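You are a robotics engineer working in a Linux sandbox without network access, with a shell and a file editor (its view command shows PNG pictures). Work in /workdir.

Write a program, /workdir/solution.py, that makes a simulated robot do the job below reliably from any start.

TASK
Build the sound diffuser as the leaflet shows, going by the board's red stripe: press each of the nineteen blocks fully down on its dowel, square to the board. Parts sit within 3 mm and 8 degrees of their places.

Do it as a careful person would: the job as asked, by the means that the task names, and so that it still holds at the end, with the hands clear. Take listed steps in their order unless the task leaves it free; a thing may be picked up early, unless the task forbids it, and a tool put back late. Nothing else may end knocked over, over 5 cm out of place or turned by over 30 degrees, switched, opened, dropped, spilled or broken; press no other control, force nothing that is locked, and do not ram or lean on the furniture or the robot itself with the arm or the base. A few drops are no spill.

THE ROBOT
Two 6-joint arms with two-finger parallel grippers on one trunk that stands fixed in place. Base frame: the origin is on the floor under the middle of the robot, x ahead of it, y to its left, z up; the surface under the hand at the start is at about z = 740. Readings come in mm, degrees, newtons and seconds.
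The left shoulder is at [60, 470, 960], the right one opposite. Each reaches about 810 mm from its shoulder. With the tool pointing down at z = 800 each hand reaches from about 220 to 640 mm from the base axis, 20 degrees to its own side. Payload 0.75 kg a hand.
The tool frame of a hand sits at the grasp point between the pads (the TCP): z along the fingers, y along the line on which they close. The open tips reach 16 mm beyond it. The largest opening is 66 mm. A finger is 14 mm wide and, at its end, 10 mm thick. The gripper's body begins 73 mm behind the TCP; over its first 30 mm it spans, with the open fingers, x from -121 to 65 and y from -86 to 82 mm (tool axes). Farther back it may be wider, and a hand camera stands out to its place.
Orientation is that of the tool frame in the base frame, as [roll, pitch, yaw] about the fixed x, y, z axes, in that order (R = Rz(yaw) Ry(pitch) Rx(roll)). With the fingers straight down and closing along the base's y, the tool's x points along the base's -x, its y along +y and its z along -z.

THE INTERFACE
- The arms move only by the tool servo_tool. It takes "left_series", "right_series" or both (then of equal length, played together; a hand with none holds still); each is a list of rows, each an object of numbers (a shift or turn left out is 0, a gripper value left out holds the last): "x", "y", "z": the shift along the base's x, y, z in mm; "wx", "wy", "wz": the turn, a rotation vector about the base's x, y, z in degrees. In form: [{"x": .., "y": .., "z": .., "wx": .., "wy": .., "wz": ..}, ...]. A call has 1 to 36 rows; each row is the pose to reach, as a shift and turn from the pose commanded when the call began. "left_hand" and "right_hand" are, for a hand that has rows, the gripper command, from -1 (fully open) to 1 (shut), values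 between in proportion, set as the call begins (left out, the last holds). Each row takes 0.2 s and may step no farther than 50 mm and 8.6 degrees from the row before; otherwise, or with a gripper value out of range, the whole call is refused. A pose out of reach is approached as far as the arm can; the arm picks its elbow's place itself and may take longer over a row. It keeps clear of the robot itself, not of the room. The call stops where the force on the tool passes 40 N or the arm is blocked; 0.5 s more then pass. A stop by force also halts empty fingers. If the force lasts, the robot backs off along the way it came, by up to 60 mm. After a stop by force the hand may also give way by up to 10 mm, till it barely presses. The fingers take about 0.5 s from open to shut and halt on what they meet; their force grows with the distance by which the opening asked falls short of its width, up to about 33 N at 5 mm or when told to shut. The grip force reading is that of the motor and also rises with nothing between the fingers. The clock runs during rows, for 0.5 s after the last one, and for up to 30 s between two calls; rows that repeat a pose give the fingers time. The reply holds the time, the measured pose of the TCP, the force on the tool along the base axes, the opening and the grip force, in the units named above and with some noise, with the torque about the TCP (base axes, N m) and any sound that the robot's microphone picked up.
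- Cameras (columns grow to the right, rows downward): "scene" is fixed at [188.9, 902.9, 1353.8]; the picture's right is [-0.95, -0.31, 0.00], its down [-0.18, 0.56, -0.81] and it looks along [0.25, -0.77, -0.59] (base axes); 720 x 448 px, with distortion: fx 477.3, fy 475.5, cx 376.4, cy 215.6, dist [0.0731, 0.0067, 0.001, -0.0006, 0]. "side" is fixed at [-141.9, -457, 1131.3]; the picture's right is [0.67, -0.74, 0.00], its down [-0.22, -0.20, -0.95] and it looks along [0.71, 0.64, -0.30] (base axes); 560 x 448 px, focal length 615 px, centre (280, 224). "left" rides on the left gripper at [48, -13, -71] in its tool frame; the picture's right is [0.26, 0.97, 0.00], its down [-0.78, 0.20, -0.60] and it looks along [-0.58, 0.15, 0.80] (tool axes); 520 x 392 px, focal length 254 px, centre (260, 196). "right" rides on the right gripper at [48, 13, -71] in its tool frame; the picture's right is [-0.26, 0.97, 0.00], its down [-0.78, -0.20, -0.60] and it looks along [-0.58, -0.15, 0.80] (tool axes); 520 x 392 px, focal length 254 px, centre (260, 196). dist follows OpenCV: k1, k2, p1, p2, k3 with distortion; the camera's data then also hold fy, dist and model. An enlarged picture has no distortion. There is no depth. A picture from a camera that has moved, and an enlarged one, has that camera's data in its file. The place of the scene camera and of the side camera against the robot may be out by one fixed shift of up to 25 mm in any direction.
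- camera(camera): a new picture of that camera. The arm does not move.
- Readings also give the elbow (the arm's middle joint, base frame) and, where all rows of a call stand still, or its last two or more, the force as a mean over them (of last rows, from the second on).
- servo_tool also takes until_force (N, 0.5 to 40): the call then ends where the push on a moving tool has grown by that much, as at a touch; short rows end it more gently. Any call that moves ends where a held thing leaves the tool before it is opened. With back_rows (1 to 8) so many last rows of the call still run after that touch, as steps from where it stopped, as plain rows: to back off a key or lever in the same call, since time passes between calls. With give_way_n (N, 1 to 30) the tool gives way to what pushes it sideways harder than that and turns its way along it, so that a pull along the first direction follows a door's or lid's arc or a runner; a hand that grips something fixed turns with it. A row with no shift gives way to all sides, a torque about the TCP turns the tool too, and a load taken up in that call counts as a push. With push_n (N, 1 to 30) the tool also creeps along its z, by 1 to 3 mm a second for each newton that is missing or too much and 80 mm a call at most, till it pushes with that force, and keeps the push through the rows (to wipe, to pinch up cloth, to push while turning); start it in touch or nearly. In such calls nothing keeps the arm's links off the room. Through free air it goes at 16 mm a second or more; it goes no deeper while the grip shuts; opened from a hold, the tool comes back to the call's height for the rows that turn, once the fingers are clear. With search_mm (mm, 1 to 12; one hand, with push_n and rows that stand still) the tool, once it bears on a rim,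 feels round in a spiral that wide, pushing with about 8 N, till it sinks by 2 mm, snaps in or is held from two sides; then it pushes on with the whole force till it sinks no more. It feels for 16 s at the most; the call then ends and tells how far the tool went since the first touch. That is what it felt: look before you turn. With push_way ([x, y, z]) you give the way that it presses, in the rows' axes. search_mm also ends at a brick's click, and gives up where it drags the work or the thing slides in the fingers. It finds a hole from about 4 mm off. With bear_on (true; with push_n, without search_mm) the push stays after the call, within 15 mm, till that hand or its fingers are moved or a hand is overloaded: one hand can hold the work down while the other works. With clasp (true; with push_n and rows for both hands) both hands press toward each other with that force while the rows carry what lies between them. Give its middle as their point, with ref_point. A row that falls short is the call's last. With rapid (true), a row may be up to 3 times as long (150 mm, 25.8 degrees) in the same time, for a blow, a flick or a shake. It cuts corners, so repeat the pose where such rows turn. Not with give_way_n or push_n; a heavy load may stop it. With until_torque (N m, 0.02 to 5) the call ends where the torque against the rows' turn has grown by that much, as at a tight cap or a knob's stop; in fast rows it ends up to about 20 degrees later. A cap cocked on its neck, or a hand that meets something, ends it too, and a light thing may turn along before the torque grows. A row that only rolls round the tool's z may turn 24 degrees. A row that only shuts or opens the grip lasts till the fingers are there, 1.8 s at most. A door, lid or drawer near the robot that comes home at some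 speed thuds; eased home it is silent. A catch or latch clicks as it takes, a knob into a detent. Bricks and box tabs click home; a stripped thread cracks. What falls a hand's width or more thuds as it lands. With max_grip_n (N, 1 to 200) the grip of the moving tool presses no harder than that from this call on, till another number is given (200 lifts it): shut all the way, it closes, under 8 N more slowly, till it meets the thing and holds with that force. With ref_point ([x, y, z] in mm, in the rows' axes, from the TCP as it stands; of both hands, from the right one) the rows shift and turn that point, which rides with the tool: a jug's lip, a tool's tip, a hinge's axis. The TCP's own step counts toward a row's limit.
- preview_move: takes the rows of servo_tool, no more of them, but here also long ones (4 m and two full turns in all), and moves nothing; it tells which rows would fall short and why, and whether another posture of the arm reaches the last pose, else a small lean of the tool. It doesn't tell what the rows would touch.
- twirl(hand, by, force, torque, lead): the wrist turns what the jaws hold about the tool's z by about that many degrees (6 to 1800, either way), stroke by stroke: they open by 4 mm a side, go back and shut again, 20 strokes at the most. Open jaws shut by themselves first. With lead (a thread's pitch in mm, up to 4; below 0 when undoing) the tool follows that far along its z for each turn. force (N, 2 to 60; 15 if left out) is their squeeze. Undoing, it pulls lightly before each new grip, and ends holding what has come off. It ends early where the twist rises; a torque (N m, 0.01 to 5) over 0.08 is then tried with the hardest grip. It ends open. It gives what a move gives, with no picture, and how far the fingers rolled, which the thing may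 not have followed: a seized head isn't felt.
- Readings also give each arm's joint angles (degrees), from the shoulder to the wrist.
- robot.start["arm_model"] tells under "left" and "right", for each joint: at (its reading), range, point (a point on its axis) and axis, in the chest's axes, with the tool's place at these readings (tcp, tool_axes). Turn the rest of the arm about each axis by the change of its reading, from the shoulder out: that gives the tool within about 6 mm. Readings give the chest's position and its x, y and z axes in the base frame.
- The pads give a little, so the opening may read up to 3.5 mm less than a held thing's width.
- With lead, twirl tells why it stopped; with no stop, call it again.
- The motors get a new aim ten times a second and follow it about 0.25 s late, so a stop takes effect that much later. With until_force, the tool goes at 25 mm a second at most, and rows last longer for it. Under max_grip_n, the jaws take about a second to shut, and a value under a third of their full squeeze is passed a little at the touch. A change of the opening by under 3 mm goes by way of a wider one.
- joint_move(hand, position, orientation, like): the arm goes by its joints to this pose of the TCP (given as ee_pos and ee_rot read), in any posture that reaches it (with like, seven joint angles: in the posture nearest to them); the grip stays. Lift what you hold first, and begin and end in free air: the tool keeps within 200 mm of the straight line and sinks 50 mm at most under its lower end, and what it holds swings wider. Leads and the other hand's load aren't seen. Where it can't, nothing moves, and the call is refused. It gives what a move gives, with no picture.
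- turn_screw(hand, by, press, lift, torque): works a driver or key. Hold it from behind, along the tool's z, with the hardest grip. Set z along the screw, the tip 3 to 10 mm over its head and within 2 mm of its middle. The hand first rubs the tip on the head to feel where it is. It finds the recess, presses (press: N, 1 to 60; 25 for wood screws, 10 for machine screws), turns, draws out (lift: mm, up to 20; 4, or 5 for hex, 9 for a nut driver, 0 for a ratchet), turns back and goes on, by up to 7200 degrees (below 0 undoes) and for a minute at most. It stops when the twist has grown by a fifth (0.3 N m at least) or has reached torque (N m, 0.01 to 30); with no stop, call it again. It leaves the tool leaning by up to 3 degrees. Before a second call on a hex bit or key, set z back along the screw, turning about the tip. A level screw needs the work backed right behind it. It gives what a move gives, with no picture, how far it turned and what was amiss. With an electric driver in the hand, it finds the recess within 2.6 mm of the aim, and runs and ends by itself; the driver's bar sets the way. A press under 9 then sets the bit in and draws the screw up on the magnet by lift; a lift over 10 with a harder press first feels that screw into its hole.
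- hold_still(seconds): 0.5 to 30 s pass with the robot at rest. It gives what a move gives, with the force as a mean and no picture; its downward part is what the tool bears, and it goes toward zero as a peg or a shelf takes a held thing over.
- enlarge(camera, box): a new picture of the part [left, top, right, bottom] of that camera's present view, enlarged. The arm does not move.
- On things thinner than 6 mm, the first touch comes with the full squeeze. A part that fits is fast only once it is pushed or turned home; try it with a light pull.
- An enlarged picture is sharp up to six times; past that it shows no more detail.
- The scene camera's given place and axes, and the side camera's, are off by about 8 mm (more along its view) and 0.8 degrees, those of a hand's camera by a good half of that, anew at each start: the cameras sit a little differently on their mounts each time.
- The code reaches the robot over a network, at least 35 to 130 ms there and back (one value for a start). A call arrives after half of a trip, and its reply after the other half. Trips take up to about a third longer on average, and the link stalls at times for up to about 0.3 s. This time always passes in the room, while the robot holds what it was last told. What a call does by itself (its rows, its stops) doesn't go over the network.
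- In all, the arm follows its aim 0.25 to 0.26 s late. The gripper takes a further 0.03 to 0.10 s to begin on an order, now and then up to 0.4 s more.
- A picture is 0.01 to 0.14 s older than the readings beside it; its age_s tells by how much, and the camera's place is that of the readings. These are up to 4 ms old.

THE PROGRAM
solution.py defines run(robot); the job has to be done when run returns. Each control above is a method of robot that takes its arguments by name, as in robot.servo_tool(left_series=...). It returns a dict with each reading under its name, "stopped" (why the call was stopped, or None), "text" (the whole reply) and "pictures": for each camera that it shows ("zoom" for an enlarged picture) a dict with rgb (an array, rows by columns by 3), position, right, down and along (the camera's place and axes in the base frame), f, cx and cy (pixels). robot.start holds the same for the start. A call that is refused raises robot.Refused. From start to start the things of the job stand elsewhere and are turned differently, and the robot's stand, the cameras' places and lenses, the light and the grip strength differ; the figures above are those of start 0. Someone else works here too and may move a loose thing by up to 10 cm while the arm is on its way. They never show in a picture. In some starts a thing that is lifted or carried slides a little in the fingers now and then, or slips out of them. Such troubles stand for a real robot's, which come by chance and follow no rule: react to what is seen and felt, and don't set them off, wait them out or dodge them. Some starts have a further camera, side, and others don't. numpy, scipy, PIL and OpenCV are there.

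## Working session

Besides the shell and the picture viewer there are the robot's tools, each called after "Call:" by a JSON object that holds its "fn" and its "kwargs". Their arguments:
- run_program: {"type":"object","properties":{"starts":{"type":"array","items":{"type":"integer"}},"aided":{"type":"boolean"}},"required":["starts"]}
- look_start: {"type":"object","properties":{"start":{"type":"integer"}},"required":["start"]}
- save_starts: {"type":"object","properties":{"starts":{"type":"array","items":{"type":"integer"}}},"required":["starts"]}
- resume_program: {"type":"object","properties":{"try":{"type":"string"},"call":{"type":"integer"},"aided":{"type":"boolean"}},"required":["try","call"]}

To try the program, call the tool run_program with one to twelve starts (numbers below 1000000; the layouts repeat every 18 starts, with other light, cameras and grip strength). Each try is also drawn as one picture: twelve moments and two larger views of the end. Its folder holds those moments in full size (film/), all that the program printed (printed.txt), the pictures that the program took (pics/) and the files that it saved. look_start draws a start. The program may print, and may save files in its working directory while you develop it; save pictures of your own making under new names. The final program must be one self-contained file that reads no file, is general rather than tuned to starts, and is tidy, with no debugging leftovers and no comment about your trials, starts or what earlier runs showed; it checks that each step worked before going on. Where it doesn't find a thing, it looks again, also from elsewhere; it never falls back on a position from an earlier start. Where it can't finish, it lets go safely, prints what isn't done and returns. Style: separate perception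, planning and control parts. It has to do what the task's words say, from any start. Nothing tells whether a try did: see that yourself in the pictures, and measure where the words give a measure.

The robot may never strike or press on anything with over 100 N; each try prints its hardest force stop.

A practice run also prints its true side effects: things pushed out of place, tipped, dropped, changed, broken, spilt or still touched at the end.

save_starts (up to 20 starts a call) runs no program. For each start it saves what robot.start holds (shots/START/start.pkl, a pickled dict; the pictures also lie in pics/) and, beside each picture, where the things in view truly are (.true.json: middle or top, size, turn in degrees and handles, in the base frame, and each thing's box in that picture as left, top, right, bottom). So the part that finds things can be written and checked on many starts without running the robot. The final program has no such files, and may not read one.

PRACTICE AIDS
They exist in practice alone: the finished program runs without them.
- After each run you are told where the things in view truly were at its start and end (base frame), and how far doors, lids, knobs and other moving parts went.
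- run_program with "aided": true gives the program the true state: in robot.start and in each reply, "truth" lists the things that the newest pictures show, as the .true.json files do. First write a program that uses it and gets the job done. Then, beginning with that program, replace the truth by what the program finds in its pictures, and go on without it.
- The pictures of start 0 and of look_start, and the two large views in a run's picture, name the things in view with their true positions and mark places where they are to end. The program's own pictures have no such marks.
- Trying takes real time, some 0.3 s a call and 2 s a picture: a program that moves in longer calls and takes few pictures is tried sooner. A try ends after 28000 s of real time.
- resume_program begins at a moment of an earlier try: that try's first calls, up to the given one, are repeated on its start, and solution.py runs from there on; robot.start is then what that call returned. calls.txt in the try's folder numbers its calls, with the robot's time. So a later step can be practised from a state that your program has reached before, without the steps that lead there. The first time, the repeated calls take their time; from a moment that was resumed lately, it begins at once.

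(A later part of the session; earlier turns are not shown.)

```bash
cd /workdir && ls . src dev && wc -l src/* && cat dev/mk.sh dev/ed.py dev/t13.py
```

```text
.:
dev
old
pics
runs
shots
solution.py
src
start0
tile.py
v

dev:
e1.py
e2.py
e3.py
e4.py
e5.py
ed.py
err.pkl
h1.py
hooks.py
kin_check.py
l.py
lagdata.py
lib.py
meas_board.py
meas_finger.py
mk.sh
p.sh
peek.py
rec.py
replay.py
s.sh
st.py
startposes.pkl
t1.py
t10.py
t11.py
t12.py
t13.py
t14.py
t2.py
t3.py
t4.py
t5.py
t6.py
t7.py
t8.py
t9.py
views3.pkl
views8.pkl

src:
a_head.py
b_shapes.py
c_percept.py
d_find.py
e_map.py
f_kin.py
g_plan.py
h_control.py
j_job.py
   130 src/a_head.py
   232 src/b_shapes.py
   353 src/c_percept.py
   220 src/d_find.py
   301 src/e_map.py
    72 src/f_kin.py
   363 src/g_plan.py
   153 src/h_control.py
   415 src/j_job.py
  2239 total
#!/bin/sh
cd /workdir
if [ "$1" = final ]; then cat src/[a-z]_*.py > solution.py; else cat src/[a-z]_*.py dev/hooks.py > solution.py; fi
python3 -c "import ast;ast.parse(open('solution.py').read())" && wc -l solution.py
def sub(fn,a,b):
    fn=fn if '/' in fn else [f for f in __import__('glob').glob('/workdir/src/'+fn+'_*.py')][0]
    s=open(fn).read(); assert s.count(a)==1,(fn,s.count(a),a); open(fn,'w').write(s.replace(a,b))
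def between(fn,a,b,new):
    fn=fn if '/' in fn else [f for f in __import__('glob').glob('/workdir/src/'+fn+'_*.py')][0]
    s=open(fn).read(); assert s.count(a)==1,(fn,s.count(a),a); i=s.index(a); j=s.index(b,i) if b else len(s); open(fn,'w').write(s[:i]+new+s[j:])
# dry run of the planner on the true layouts (number) or on a run's first map (name)
exec(open('/workdir/dev/st.py').read());load_src();exec(open('dev/lib.py').read().replace("for _f in sorted","for _f in 0*sorted"))
Planner.next_move=_nm
class Fake:
    def __init__(s,r): s.start=r
for s in sys.argv[1:]:
    if s.isdigit():
        sc=Scout(Fake(pickle.load(open(f'shots/{s}/start.pkl','rb'))));W=sc.world;P=sc.planner
        th=truth_things(start_truth(s));W.board=th[0];W.belief.add(W.board,spread());W.set_plan(TRUE_PLAN)
        for t in th[1:]: W.add_loose(t)
        for k in range(W.lacking('black')): W.add_loose(new_block('black',shifted(480+70*(k%2),W.board.middle[1]+(-1)**(k//2)*160,790)))
        W.loose=[b for b in W.loose if stands_free(b,[o for o in W.loose if o is not b and o.colour!='black'])]
        W.bare[:,(WORK_X>min(t.middle[0] for t in th[1:])-35)&(WORK_X<600)]=True
    else:
        sc=_U(open([f for f in sorted(glob.glob(rundir(s)+'/state*.pkl'))][1 if s>'013' else 0],'rb')).load();W=sc.world;P=sc.planner;W.unlatched=set()
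    out=[];t0=time.time();tm=0
    for c in HEIGHTS:
        while W.open_cells(c) and any(b.colour==c for b in W.loose):
            t=time.time();m=P.next_move(c);tm=max(tm,time.time()-t)
            if m is None:
                out.append('FAIL'+c);f=lambda d:[(g.arm.side[0],g.tilt,g.depth,int(x)) for g,x in d.items()]
                for b in W.loose:
                    if b.colour==c: print(c,b.middle,yaw_of(b.pose)/DEG,f(P._picks(b)))
                for cell in W.open_cells(c): print(cell,carry(W.board.pose,[*cell_centre(cell),0]),f(P._options(P._grips(c),cell,lambda g:P.seating(g.arm,g.pose,cell)))[:3])
                break
            W.remove(m.block);W.bare|=cv2.dilate(footprints([m.block]),disc(4))>0
            if m.cell: W.add_seated(m.cell,True)
            else: W.add_loose(new_block(m.block.colour,m.spot))
            if m.cost>25 or not m.cell: out.append('%s%s%d%s(%d)'%(m.block.colour[:3]+'!'*(m.block.colour!=c),m.grip.arm.side[0].upper(),m.grip.tilt,'' if m.cell else '>',m.cost))
            if len(out)>40: break
    print(s,'%.0fs max %.1f'%(time.time()-t0,tm),' '.join(out))
```

```bash
cd /workdir && cat src/a_head.py src/b_shapes.py
```

```text
"""Builds the sound diffuser: nineteen blocks pressed onto the dowels of a board.

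The parts of this file, in order: geometry, the kit and the hand as shapes,
perception, planning, control, and the job itself.
Lengths are in mm; angles are in radians unless a name or a comment says degrees.
"""
import itertools
import re
from collections import Counter
from dataclasses import dataclass
from functools import cached_property, lru_cache

import cv2
import numpy as np
from scipy.spatial.transform import Rotation

DEG = np.pi / 180
QUARTER = np.pi / 2


# ======================================================================================
# Geometry: poses are 4 x 4 matrices; a twist is a shift and a rotation vector
# ======================================================================================

def pose_of(rotation=None, position=None):
    pose = np.eye(4)
    if rotation is not None:
        pose[:3, :3] = rotation
    if position is not None:
        pose[:3, 3] = position
    return pose


def rotation_of(vector):
    return cv2.Rodrigues(np.asarray(vector, float))[0]


def vector_of(rotation):
    return Rotation.from_matrix(rotation).as_rotvec()


def turned(x=0.0, y=0.0, z=0.0):
    return pose_of(rotation_of([x, y, z]))


def shifted(x=0.0, y=0.0, z=0.0):
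    return pose_of(position=[x, y, z])


def inverse(pose):
    return pose_of(pose[:3, :3].T, -pose[:3, :3].T @ pose[:3, 3])


def carry(pose, points):
    return np.asarray(points, float) @ pose[:3, :3].T + pose[:3, 3]


def nudged(pose, twist):
    """The pose shifted along the outer axes and turned about its own origin."""
    return pose_of(rotation_of(twist[3:]) @ pose[:3, :3], pose[:3, 3] + twist[:3])


def twist_between(start, end):
    return np.r_[end[:3, 3] - start[:3, 3], vector_of(end[:3, :3] @ start[:3, :3].T)]


def yaw_of(pose):
    return np.arctan2(pose[1, 0], pose[0, 0])


def wrapped(angle, period=2 * np.pi):
    return (angle + period / 2) % period - period / 2


def unit(vectors):
    return vectors / np.maximum(np.linalg.norm(vectors, axis=-1, keepdims=True), 1e-9)


def spread(shift=0.0, lift=0.0, tilt=0.0, yaw=0.0):
    """Standard deviations of a pose: sideways, up, tilt (degrees) and yaw (degrees)."""
    return np.maximum([shift, shift, lift, tilt * DEG, tilt * DEG, yaw * DEG],
                      [1e-3, 1e-3, 1e-3, 1e-5, 1e-5, 1e-5])


CORNER_SIGNS = np.array(list(itertools.product((-1, 1), repeat=3)), float)


def box_corners(low, high):
    low, high = np.asarray(low, float), np.asarray(high, float)
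    return (low + high) / 2 + CORNER_SIGNS * (high - low) / 2


def planes_of(corners):
    """The six faces (outward normal, offset) of a solid with corners ordered as a box's."""
    planes = []
    for axis, side in itertools.product(range(3), (-1, 1)):
        face = corners[CORNER_SIGNS[:, axis] == side]
        normal = unit(np.cross(face[3] - face[0], face[2] - face[1]))
        normal *= np.sign(normal @ (face.mean(0) - corners.mean(0)))
        planes.append(np.r_[normal, (face @ normal).max()])
    return np.array(planes)


def carry_planes(pose, planes):
    normals = planes[..., :3] @ pose[:3, :3].T
    return np.concatenate([normals, (planes[..., 3] + normals @ pose[:3, 3])[..., None]], -1)


def blocked(eye, points, solids, margin):
    """For each point and each convex solid: does the solid stand in the line of sight?"""
    room = solids[..., 3] + margin - solids[..., :3] @ eye
    rate = np.einsum("nk,mfk->nmf", points - eye, solids[..., :3])
    share = room / np.where(np.abs(rate) < 1e-9, 1e-9, rate)
    enter = np.where(rate < 0, share, 0.0).max(-1)
    leave = np.where(rate >= 0, share, 1.0).min(-1)
    return np.maximum(enter, 0.0) < np.minimum(leave, 1.0)


def gap_between(points, boxes):
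    """The least distance from the points to the boxes; negative where one is inside."""
    if len(boxes) == 0:
        return np.inf
    beyond = (points @ boxes[..., :3].reshape(-1, 3).T).reshape(len(points), -1, 6) - boxes[..., 3]
    outside = np.sqrt((np.maximum(beyond, 0) ** 2).sum(2))
    return float((outside + np.minimum(beyond.max(2), 0)).min())


def grid_of(xs, ys, height):
    """Points on a level plane, as an array of len(ys) x len(xs) x 3."""
    return np.stack(np.meshgrid(xs, ys, [float(height)]), -1)[:, :, 0]


# ======================================================================================
# Shapes of the kit and of the hand
# ======================================================================================

TABLE_Z = 740.0
SIDE = 34.0
BEVEL = 0.2                               # a block's rounded edges show that far inside its outline
HEIGHTS = {"white": 25.0, "yellow": 50.0, "blue": 75.0, "black": 100.0}   # the leaflet's order
COUNTS = {"white": 5, "yellow": 5, "blue": 5, "black": 4}

BOARD_HALF = np.array([100.0, 104.0])     # the stripe lies along the board's -y edge
BOARD_TOP = 18.0
STRIPE_HALF, STRIPE_Y = np.array([60.0, 5.0]), -96.5
PITCH, GRID_Y = 36.0, 4.0
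DOWEL_RADIUS, DOWEL_LENGTH = 4.0, 13.0
CELLS = tuple(itertools.product(range(-2, 3), repeat=2))

CARD_HALF_WIDTH, CARD_HEIGHT, CARD_LEAN = 210.5, 305.0, 60 * DEG
PRINT_MIDDLE, PRINT_SCALE = np.array([129.2, 65.2]), 0.5    # the card's view from above

TIP_Z = 16.0
PAD_Z = TIP_Z - 8                         # the middle of what the pads grip with
FULL_OPENING = 66.0


def cell_centre(cell):
    """A cell is (column, row), both from -2 to 2; row -2 lies at the stripe."""
    return np.array([cell[0] * PITCH, cell[1] * PITCH + GRID_Y])


def seat_pose(cell, colour):
    """Where a block of that colour sits on the board when it is fully down."""
    return shifted(*cell_centre(cell), BOARD_TOP + HEIGHTS[colour] / 2)


@dataclass
class Shape:
    """Points on a thing's edges, and the boxes that it is made of."""
    points: np.ndarray      # N x 3
    tangents: np.ndarray    # N x 3
    normals: np.ndarray     # N x 2 x 3: the two faces that meet there
    spans: np.ndarray       # N x 2 x 3: the way across each of these faces
    owner: np.ndarray       # N: the box that each point lies on
    corners: np.ndarray     # M x 8 x 3

    def __post_init__(self):
        self.solids = np.array([planes_of(box) for box in self.corners])


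def box_edges(low, high, spacing):
    """Rows of (point, tangent, normals, spans, owner) along the twelve edges of a box."""
    low, high = np.asarray(low, float), np.asarray(high, float)
    size, axes, rows = high - low, np.eye(3), []
    for along, a, b in ((0, 1, 2), (1, 2, 0), (2, 0, 1)):
        count = max(2, int(round((size / spacing)[along])))
        for sa, sb, k in itertools.product((-1, 1), (-1, 1), range(count)):
            step = (k + 1) / (count + 1) - 0.5
            point = (low + high) / 2 + size * (axes[along] * step + (axes[a] * sa + axes[b] * sb) / 2)
            rows.append((point, axes[along], [axes[a] * sa, axes[b] * sb],
                         [-axes[b] * sb * size, -axes[a] * sa * size], 0))
    return rows


def drawn_edges(line, height, spacing, owner=0):
    """Such rows along a line that is drawn on the top of a box."""
    rows = []
    for start, end in zip(line, line[1:]):
        start, end = np.r_[start, height], np.r_[end, height]
        count = max(1, int(np.linalg.norm(end - start) / spacing))
        rows += [(start + (end - start) * (k + 0.5) / count, unit(end - start),
                  [(0, 0, 1.0)] * 2, np.zeros((2, 3)), owner) for k in range(count)]
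    return rows


def rectangle(middle, half):
    """A closed line whose last side is the one at -y."""
    return middle + np.array([(1, -1), (1, 1), (-1, 1), (-1, -1), (1, -1)]) * half


def shape_of(rows, boxes):
    return Shape(*map(np.array, zip(*rows)), np.array([box_corners(*box) for box in boxes]))


@lru_cache(maxsize=None)
def board_shape(bare_dowels=()):
    """The board with its stripe, and with dowels in the given cells."""
    slab = [*-BOARD_HALF, 0], [*BOARD_HALF, BOARD_TOP]
    rows = box_edges(*slab, 4.5) + drawn_edges(rectangle((0, STRIPE_Y), STRIPE_HALF)[:4], BOARD_TOP, 5.0)
    boxes, top = [slab], BOARD_TOP + DOWEL_LENGTH
    angles = np.arange(11) * np.pi / 5
    for cell in bare_dowels:
        middle = cell_centre(cell)
        rim = middle + DOWEL_RADIUS * np.c_[np.cos(angles), np.sin(angles)]
        rows += drawn_edges(rim, top - 0.5, 5.0, len(boxes))
        boxes.append(([*middle - DOWEL_RADIUS, BOARD_TOP], [*middle + DOWEL_RADIUS, top]))
    return shape_of(rows, boxes)


@lru_cache(maxsize=None)
def leaflet_shape():
    """The card about the middle of its lower edge: x to the reader's right, y up the page."""
    half = np.array([CARD_HALF_WIDTH, CARD_HEIGHT / 2])
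    rows = drawn_edges(rectangle((0, half[1]), half), 0.0, 16.0)
    rows += drawn_edges(rectangle(PRINT_MIDDLE, BOARD_HALF * PRINT_SCALE), 0.0, 6.0)
    return shape_of(rows, [([-half[0], 0, -40], [half[0], CARD_HEIGHT, 0])])


def block_half(colour):
    return np.array([SIDE, SIDE, HEIGHTS[colour]]) / 2


@lru_cache(maxsize=None)
def block_shape(colour, even=False):
    """A block about its middle, with the hole facing -z. If even, all edges have as many points."""
    half = block_half(colour)
    shape = shape_of(box_edges(-half, half, half / 7 if even else 3.8), [(-half, half)])
    shape.points -= shape.normals.sum(1) * np.where(shape.tangents[:, 2:], BEVEL, BEVEL / 3)
    return shape


def blade_section(depth):
    """A finger's half width and its inner and outer face, that far behind the tip."""
    return 5.06 + 0.25 * depth, 0.48 + 0.05 * depth, 1.97 + 0.31 * depth


def finger_solids(opening):
    """What the fingers hide from the hand's camera, in the tool frame."""
    pieces = []
    for side in (-1, 1):
        blade = []
        for sx, sy, sz in CORNER_SIGNS:
            depth = 0.0 if sz > 0 else 85.0
            half, inner, outer = blade_section(depth)
            blade.append([sx * half, opening / 2 + (outer if sy > 0 else inner), TIP_Z - depth])
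        root = box_corners([-27, opening / 2 + 2, -80], [27, opening / 2 + 27, -42])
        pieces += [np.array(blade) * [1, side, 1], root * [1, side, 1]]
    return np.array([planes_of(piece) for piece in pieces])


def finger_outline(opening):
    """The fingers' outline as their camera sees it: points, tangents and the way inward."""
    def far(depth, side):
        half, inner, _ = blade_section(depth)
        return np.array([-half, side * (opening / 2 + inner), TIP_Z - depth])

    def near(depth, side):
        half, _, outer = blade_section(depth)
        return np.array([half, side * (opening / 2 + outer), TIP_Z - depth])

    rows = []
    for side in (-1, 1):
        for depth in np.arange(1.5, 36.0):
            rows.append((far(depth, side), unit(far(1, side) - far(0, side)), (1, 0, 0)))
            rows.append((near(depth, side), unit(near(1, side) - near(0, side)), (-1, 0, 0)))
        for share in np.linspace(-0.7, 0.7, 30):
            rows.append((far(0, side) * [share, 1, 1], (1, 0, 0), (0, 0, -1)))
    return [np.array(column, float) for column in zip(*rows)]


def box_skin(low, high, spacing):
    """Points all over the surface of a box."""
    lines = [np.linspace(a, b, int((b - a) / spacing) + 2) for a, b in zip(low, high)]
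    points = np.array(list(itertools.product(*lines)))
    return points[(np.isclose(points, low) | np.isclose(points, high)).any(1)]


@lru_cache(maxsize=None)
def block_skin(colour, inset=0.0):
    return box_skin(inset - block_half(colour), block_half(colour) - inset, 12)


@lru_cache(maxsize=None)
def hand_skin(opening):
    """Points on the outside of the hand, in the tool frame."""
    finger = []
    for depth in np.arange(0.0, 91.0, 6.0):
        half = np.interp(depth, (6, 50, 60, 72, 80), (7, 22, 30, 30, 22))
        outer = np.interp(depth, (17, 62), (9.5, 31))
        finger += [(x, opening / 2 + y, TIP_Z - depth) for x in np.linspace(-half, half, 5) for y in (0, outer)]
    rail = box_skin([-24, -86, -106], [24, 86, -73], 16)
    camera = box_skin([24, -32, -108], [67, 32, -70], 18)
    bracket = box_skin([-123, -40, -150], [-45, 40, -98], 20)
    wrist = box_skin([-45, -45, -230], [45, 45, -92], 30)
    return np.concatenate([finger, np.multiply(finger, [1, -1, 1]), rail, camera, bracket, wrist])


class Thing:
    """A rigid thing. Its pose is given in its parent's frame, or else in the map's."""

    size = 6    # numbers in a correction of its pose

    def __init__(self, shape, pose, colour=None, parent=None):
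        self.shape, self.pose, self.colour, self.parent = shape, pose, colour, parent

    def adjust(self, twist):
        self.pose = nudged(self.pose, twist)

    @property
    def placed(self):
        """The pose in the map."""
        return self.pose if self.parent is None else self.parent.pose @ self.pose

    @property
    def middle(self):
        return self.placed[:3, 3]

    @property
    def corners(self):
        return carry(self.placed, self.shape.corners[0])

    @property
    def solids(self):
        return carry_planes(self.placed, self.shape.solids)


def new_block(colour, pose, parent=None):
    return Thing(block_shape(colour), pose, colour, parent)


def stands_upright(block):
    return block.placed[2, 2] > 0.8


def top_face(block):
    """Sixteen points spread over the face of a block that looks up."""
    pose, half = block.placed, block_half(block.colour)
    up = np.abs(pose[2, :3]).argmax()
    points = np.insert(np.array(list(itertools.product(np.linspace(-0.7, 0.7, 4), repeat=2))),
                       up, np.sign(pose[2, up]), axis=1)
    return carry(pose, points * half)
```

```bash
cd /workdir && cat src/g_plan.py
```

```text
# ======================================================================================
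# Planning: grips, routes and viewpoints
# ======================================================================================

TILTS = (0, -12, 12, 22, 32, 40, 47, 54)
DEPTHS = {"white": (11,), "yellow": (12, 26), "blue": (12, 24, 36), "black": (12, 24, 36)}
GRASP_OPENING, RELEASE_OPENING = 44.0, 40.0
HOVER = 22.0                # the fingertips wait that far over a block
FOREIGN_TOP = TABLE_Z + 100
SIGHT = unit(np.array([-0.3, 0.0, 1.0]))    # where a hand's camera sees past the fingers

# How a fallen block is stood up, a quarter turn at a time. For each lie that it can be
# set down in, the best first: the tilts that do it, and those that can then go on.
RAISING_TILTS, TOPPLING_TILTS = (45, -45, 54, -38), (135, -135, 126, -142)
RIGHTING = (
    (STANDING, RAISING_TILTS, ()),
    (LYING, (90, -90, 70, -70, 110, -110, 55, -55, 125, -125) + TOPPLING_TILTS, RAISING_TILTS),
    (UPSIDE_DOWN, (180, 158, 140, 126), TOPPLING_TILTS),
)


class Room:
    """What a hand has to keep clear of."""

    def __init__(self, world, *without):
        things = [thing for thing in world.things if thing not in without]
        self.boxes = np.concatenate([NO_SOLIDS] + [thing.solids for thing in things])
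        corners = np.concatenate([np.zeros((0, 8, 3))] + [carry(t.placed, t.shape.corners) for t in things])
        self.low, self.high = corners.min(1), corners.max(1)
        cells = cv2.distanceTransform((~world.foreign).astype(np.uint8), cv2.DIST_L2, 3)
        self.nearness = np.maximum(20 - cells, 0) * STEP

    def gap(self, points, enough=25.0):
        """How far the points stay from the table and the kit, up to what is enough."""
        near = ((self.low < points.max(0) + enough) & (self.high > points.min(0) - enough)).all(1)
        return min(enough, points[:, 2].min() - TABLE_Z, gap_between(points, self.boxes[near]))

    def foreign_gap(self, points):
        """How far the points stay from what else stands on the table."""
        beside = 20 * STEP - sample(self.nearness, grid_place(points))
        return np.hypot(beside, np.maximum(points[:, 2] - FOREIGN_TOP, 0)).min()

    def lets_pass(self, arm, tool):
        """Is there room for the hand to sweep by here, even if its load has slid down?"""
        points = carry(tool, hand_skin(round(arm.opening)))
        if arm.load:
            load = carry(tool @ arm.load.pose, block_skin(arm.load.colour))
            points = np.r_[points, load, load - [0, 0, arm.slide_room]]
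        return self.gap(points) > 15 and self.foreign_gap(points) > 12


@dataclass(frozen=True)
class Grip:
    """A way to hold a block: the tool leans by tilt degrees from its axis, the pads lie depth mm from its top."""
    arm: object
    colour: str
    tilt: float
    depth: float

    @cached_property
    def pose(self):
        """The tool's pose in the block's frame."""
        return (shifted(z=HEIGHTS[self.colour] / 2 - self.depth) @ turned(y=-self.tilt * DEG)
                @ TOOL_DOWN @ shifted(z=-PAD_Z))

    def hover(self, block):
        """How far over its grip on that block the tool waits."""
        return block.corners[:, 2].max() - carry(block.placed @ self.pose, [0, 0, PAD_Z])[2] + TIP_Z - PAD_Z + HOVER

    @property
    def cost(self):
        """Upright and deep grips are the safest."""
        return self.tilt ** 2 / 80 + 0.4 * (max(DEPTHS[self.colour]) - self.depth)


@dataclass
class Move:
    """A block is to be taken with a grip, and go into a cell or else onto a spot of the table."""
    cost: float
    block: Thing
    grip: Grip
    cell: tuple = None
    spot: np.ndarray = None


def station(arm, room, pose, grip_pose, rise, opening, margin=1.0):
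    """The cost of holding a block at a pose, and the best of the block's four like turns.

    Plans ask for a margin, so that they still hold after the next picture.
    """
    best = np.inf, None
    for quarter in range(4):
        turn = pose @ turned(z=quarter * QUARTER)
        tool = turn @ grip_pose
        slack = arm.slack(tool) if tool[2, 2] < -0.5 else -1.0
        if slack >= 0:
            slack = min(slack, arm.slack(shifted(z=rise) @ tool))
        if slack < 4 * margin:
            continue
        skin = carry(tool, hand_skin(opening))
        gap, joints = room.gap(skin, 9), arm.calibration.reading_for(tool)
        cost = (0.4 * (9 - gap) ** 2 + 0.03 * max(28 - slack, 0) ** 2 + 2 * abs(joints[5]) + 3 * abs(joints[3])
                + 4 * max(10 - room.foreign_gap(skin), 0))
        if gap > 0.5 + 2 * margin and cost < best[0]:
            best = cost, turn
    return best


def gates(world, cell):
    """What a block's foot passes on its way into a cell, from the top: height and room to the side."""
    levels = {DOWEL_LENGTH: np.zeros(2)}
    for other, block in world.seated.items():
        away = np.subtract(cell, other)
        if np.abs(away).max() == 1:
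            height = HEIGHTS[block.colour]
            levels[height] = levels.get(height, 0) + away / (away @ away) ** 1.5
    return [(height, np.clip(levels[height], -1, 1)) for height in sorted(levels, reverse=True)]


def within_reach(arm, tool):
    """The pose, leant outward as far as the arm needs to reach it."""
    out = unit((tool[:3, 3] - arm.chain.shoulder) * [1, 1, 0])
    for lean in np.arange(0, 40, 1.5) * DEG:
        pose = nudged(tool, np.r_[0, 0, 0, np.cross(out, [0, 0, 1]) * lean])
        if arm.slack(pose) > 0:
            return pose
    return tool


def clear_above(arm, room, tool):
    """The lowest pose over this one at which the hand has room to pass."""
    for rise in np.arange(0, 200, 8):
        pose = within_reach(arm, shifted(z=rise) @ tool)
        if room.lets_pass(arm, pose):
            break
    return pose


def drawn_back(arm, tool):
    """A pose near this one that is upright enough for the camera to see what lies below."""
    lean = np.arccos(np.clip(-tool[2, 2], -1, 1))
    back = max(lean - 14 * DEG, 0)
    wrist = carry(tool, [0, 0, -arm.chain.hand])
    inward = unit((arm.chain.shoulder - wrist) * [1, 1, 0]) * 50 * back
    return shifted(*wrist + inward) @ turned(*unit(np.cross(tool[:3, 2], [0, 0, -1])) * back) @ shifted(*-wrist) @ tool


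def eased(span):
    """Shares of a way that is so many full steps long, with a gentle start and end."""
    count = int(span * 1.5) + 2
    return (1 - np.cos(np.arange(1, count + 1) / count * np.pi)) / 2


def upright_leg(arm, tool, start, end):
    """Poses straight over the tool's, from one height to another."""
    if abs(end - start) < 1:
        return []
    return [within_reach(arm, shifted(z=start + share * (end - start) - tool[2, 3]) @ tool)
            for share in eased(abs(end - start) / 22)]


def level_leg(arm, start, end):
    """Poses at one height on which the arm swings by its joints."""
    first, last = arm.calibration.reading_for(start), arm.calibration.reading_for(end)
    span = max(np.linalg.norm((end - start)[:3, 3]) / 28, np.abs(last - first).max() / (6 * DEG))
    poses = [arm.calibration.tool(first + share * (last - first)) for share in eased(span)]
    return [within_reach(arm, shifted(z=start[2, 3] - pose[2, 3]) @ pose) for pose in poses]


def route(arm, room, goal):
    """Up, across at the least height that is clear, and down to the goal."""
    start = arm.tool
    lowest = max(start[2, 3], goal[2, 3])
    for top in np.arange(lowest, max(lowest, 1030) + 1, 10):
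        ends = [within_reach(arm, shifted(z=top - pose[2, 3]) @ pose) for pose in (start, goal)]
        across = level_leg(arm, *ends)
        if all(room.lets_pass(arm, pose) for pose in ends + across):
            break
    return upright_leg(arm, start, start[2, 3], top) + across + upright_leg(arm, goal, top, goal[2, 3])


def cheapest(moves):
    return min(filter(None, moves), key=lambda move: move.cost, default=None)


class Planner:
    """Chooses what to do next, from the map and from what has failed so far."""

    RELAY_COST, FAILURE_COST = 22.0, 18.0

    def __init__(self, world, arms):
        self.world, self.arms = world, arms
        self.failures = Counter()
        self.eyes = []      # the places that the cameras have looked from

    def grasp(self, grip, block, room=None, margin=1.0):
        """The cost of taking a block, and its pose as the grip is to meet it."""
        return station(grip.arm, room or Room(self.world, block), block.placed, grip.pose,
                       grip.hover(block), GRASP_OPENING, margin)

    def seating(self, arm, grip_pose, cell, room=None, margin=1.0):
        """The cost of pressing a block into a cell, and its pose there. A steep tool sees little of it."""
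        seat = self.world.board.pose @ seat_pose(cell, self.world.plan[cell])
        rise = gates(self.world, cell)[0][0] + 8
        cost, turn = station(arm, room or Room(self.world), seat, grip_pose, rise, RELEASE_OPENING, margin)
        return cost + max(np.arccos(np.clip(-grip_pose[2, 2], -1, 1)) / DEG - 15, 0) ** 2 / 12, turn

    def _grips(self, colour, tilts=TILTS):
        """Grips with these tilts: near the top, at the middle or near the hole, as the tool points."""
        height, near = HEIGHTS[colour], DEPTHS[colour]
        return [Grip(arm, colour, tilt, depth) for arm, tilt in itertools.product(self.arms, tilts)
                for depth in (near if abs(tilt) < 55 else height - np.array(near) if abs(tilt) > 125 else [height / 2])]

    def _options(self, grips, target, cost_of):
        """Those of the grips that can serve a block or a cell, with their costs, the cheapest first."""
        costs = [(grip, cost_of(grip)[0] + self.FAILURE_COST * self.failures[target, grip.arm, grip.tilt])
                 for grip in grips]
        return {grip: cost for grip, cost in sorted(costs, key=lambda entry: entry[1]) if cost < np.inf}

    def _picks(self, block, tilts=TILTS, room=None):
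        room = room or Room(self.world, block)
        return self._options(self._grips(block.colour, tilts), block, lambda grip: self.grasp(grip, block, room))

    def next_move(self, colour):
        """Stands up what has fallen; else builds on; else makes room. None if nothing can be done."""
        fallen = [block for block in self.world.loose if not stands_upright(block)]
        return cheapest(map(self._righting, fallen)) or self._building(colour) or self._clearing(colour)

    def regrip(self, cell):
        """A move that takes a seated block where it is and presses it again."""
        block = self.world.seated[cell]
        return cheapest(Move(cost + grip.cost, block, grip, cell) for grip, cost in self._picks(block).items())

    def _building(self, colour):
        """The best move toward the farthest open cell that can be served."""
        world, room = self.world, Room(self.world)
        picks = {block: self._picks(block) for block in world.loose if block.colour == colour and stands_upright(block)}

        def distance(cell):
            place = carry(world.board.pose, [*cell_centre(cell), 0])
            return min(np.linalg.norm(place - arm.chain.shoulder) for arm in self.arms)

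        for cell in sorted(world.open_cells(colour), key=distance, reverse=True):
            seats = self._options(self._grips(colour), cell, lambda grip: self.seating(grip.arm, grip.pose, cell, room))
            direct = cheapest(Move(cost + seats[grip] + grip.cost, block, grip, cell)
                              for block in picks for grip, cost in picks[block].items() if grip in seats)
            move = self._relay(picks, seats, direct.cost if direct else np.inf) or direct
            if move:
                return move
        return None

    def _relay(self, picks, seats, bound):
        """A move to a spot where another grip takes the block over, if that costs less than the bound."""
        pairs = [(cost + first.cost + seats[second] + second.cost + self.RELAY_COST, block, first, second)
                 for block in picks for first, cost in picks[block].items() for second in seats if first != second]
        best, tried = None, set()
        for cost, block, first, second in sorted(pairs, key=lambda pair: pair[0]):
            kind = first.arm, first.tilt, second.arm, second.tilt
            if cost >= bound or kind in tried:
                continue
            tried.add(kind)
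            extra, spot = self.spot_for(block, [(grip.arm, grip.pose) for grip in (first, second)])
            if cost + extra < bound:
                bound, best = cost + extra - 5, Move(cost + extra, block, first, spot=spot)
        return best

    def _righting(self, block):
        """A move that turns a fallen block toward standing, or lays it where that can be done."""
        for lie, tilts, onward in RIGHTING:
            for first, cost in list(self._picks(block, tilts).items())[:4]:
                seconds = [[grip] for grip in self._grips(block.colour, onward) if grip.arm is first.arm] or [[]]
                for second in seconds:
                    holds = [(grip.arm, grip.pose) for grip in [first] + second]
                    extra, spot = self.spot_for(block, holds, lie, near=block.middle)
                    if spot is not None:
                        return Move(cost + extra, block, first, spot=spot)
        return None

    def _clearing(self, colour):
        """A move that takes a neighbour out of the way of a block of this colour."""
        world = self.world
        empty = Room(world, *world.loose)
        wanted = [block for block in world.loose if block.colour == colour]
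        all_tilts = [tilt for _, tilts, _ in RIGHTING for tilt in tilts]
        for block in wanted:
            ways = []
            for grip, cost in self._picks(block, TILTS if stands_upright(block) else all_tilts, empty).items():
                skin = carry(self.grasp(grip, block, empty)[1] @ grip.pose, hand_skin(GRASP_OPENING))
                blockers = [other for other in world.loose if other is not block and gap_between(skin, other.solids) < 5]
                ways.append((cost + 30 * len(blockers), blockers))
            for _, blockers in sorted(ways, key=lambda way: way[0]):
                for other in blockers:
                    for grip, cost in list(self._picks(other).items())[:3]:
                        extra, spot = self.spot_for(other, [(grip.arm, grip.pose)], near=other.middle, shun=wanted)
                        if spot is not None:
                            return Move(cost + extra, other, grip, spot=spot)
        return None

    def spot_for(self, block, holds, lie=STANDING, near=None, shun=()):
        """The cost and the pose of a free spot on the table where each of the holds can serve the block."""
        world, room = self.world, Room(self.world, block)
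        radius = np.linalg.norm(carry(lie, block_half(block.colour))[:2])
        places = world.free_places(block, radius) + [0, 0, rest_height(block.colour, lie)]
        usable = np.ones(len(places), bool)
        for other in shun:
            usable &= np.linalg.norm(places - other.middle, axis=1) > 140
        for arm, grip_pose in holds:
            drop = max(-(lie @ turned(z=half) @ grip_pose)[2, 2] for half in (0, np.pi))
            wrist = arm.chain.hand * np.array([np.sqrt(max(1 - drop ** 2, 0)), drop])
            away = places - arm.chain.shoulder
            reach = np.hypot(np.hypot(away[:, 0], away[:, 1]) - wrist[0], away[:, 2] + wrist[1] + 60)
            usable &= reach < arm.chain.upper + arm.chain.fore - 12
        near = world.board.middle if near is None else near
        places = places[usable][np.argsort(np.linalg.norm(places[usable] - near, axis=1))]
        ranks = np.cumsum(np.arange(30))
        best = np.inf, None
        for place in places[ranks[ranks < len(places)]]:
            for pose in self._turns_at(place, holds, lie):
                cost = 0.01 * np.linalg.norm(place - near)
                for arm, grip_pose in holds:
                    if cost < best[0]:
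                        cost += 0.5 * station(arm, room, pose, grip_pose, 50, GRASP_OPENING, 2.0)[0]
                best = min(best, (cost, pose), key=lambda entry: entry[0])
            if best[0] < 10:
                break
        return best

    @staticmethod
    def _turns_at(place, holds, lie):
        """Poses at a place that face the arms, more or less."""
        yaws = [np.arctan2(*(place - arm.chain.shoulder)[1::-1]) for arm, _ in holds]
        between = (yaws[0] + wrapped(yaws[-1] - yaws[0], QUARTER) / 2) / DEG
        return [shifted(*place) @ turn for turn in yaw_turns(between, between + (359 if lie is LYING else 89), 30, lie)]

    def blind_spot(self, searched):
        """The place on the table where a block is most likely to have been overlooked."""
        world, grid = self.world, grid_of(WORK_X, WORK_Y, TABLE_Z)
        unseen = (~world.bare | world.stale) & (world.table > cv2.dilate(footprints(world.things), disc(3)))
        reach = np.min([np.linalg.norm((grid - arm.chain.shoulder)[..., :2], axis=2) for arm in self.arms], 0)
        score = cv2.blur(np.float32(unseen & (reach < 680)) * (1 + 2 * world.stale), (15, 15)) + 1e-3 * world.table
        score = score * np.exp(-np.linalg.norm(grid - world.board.middle, axis=2) / 400)
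        for place in searched:
            score *= 1 - 0.9 * np.exp(-(np.linalg.norm(grid - place, axis=2) / 90) ** 2)
        return grid.reshape(-1, 3)[score.argmax()]

    def viewpoint(self, points, distance, arms=None):
        """An arm and a pose from which its camera sees the points, from a new side if it can."""
        room, target, best = Room(self.world), points.mean(0), (np.inf, None, None)
        for arm, lean, yaw, far in itertools.product(arms or self.arms, (-15, 0, 15, 30, 45), range(-180, 180, 30),
                                                     (1.0, 1.3)):
            turn = turned(z=yaw * DEG) @ turned(y=-lean * DEG) @ TOOL_DOWN
            eye = target - carry(turn, SIGHT) * distance * far
            tool = shifted(*eye - carry(turn, arm.mount[:3, 3])) @ turn
            stale = sum(np.exp(-np.linalg.norm(eye - old) / 60) for old in self.eyes[-12:])
            cost = 0.02 * abs(lean) + far + 1.5 * stale + np.linalg.norm((tool - arm.tool)[:3, 3]) / 500
            if cost > best[0] or tool[2, 3] < FOREIGN_TOP + 40 or arm.slack(tool) < 3:
                continue
            cost += 6 * blocked(eye, points + 3 * unit(eye - points), room.boxes, 0.0).any(1).mean()
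            if cost < best[0] and room.gap(carry(tool, hand_skin(FULL_OPENING))) >= 25:
                best = cost, arm, tool
        return best[1:]
```

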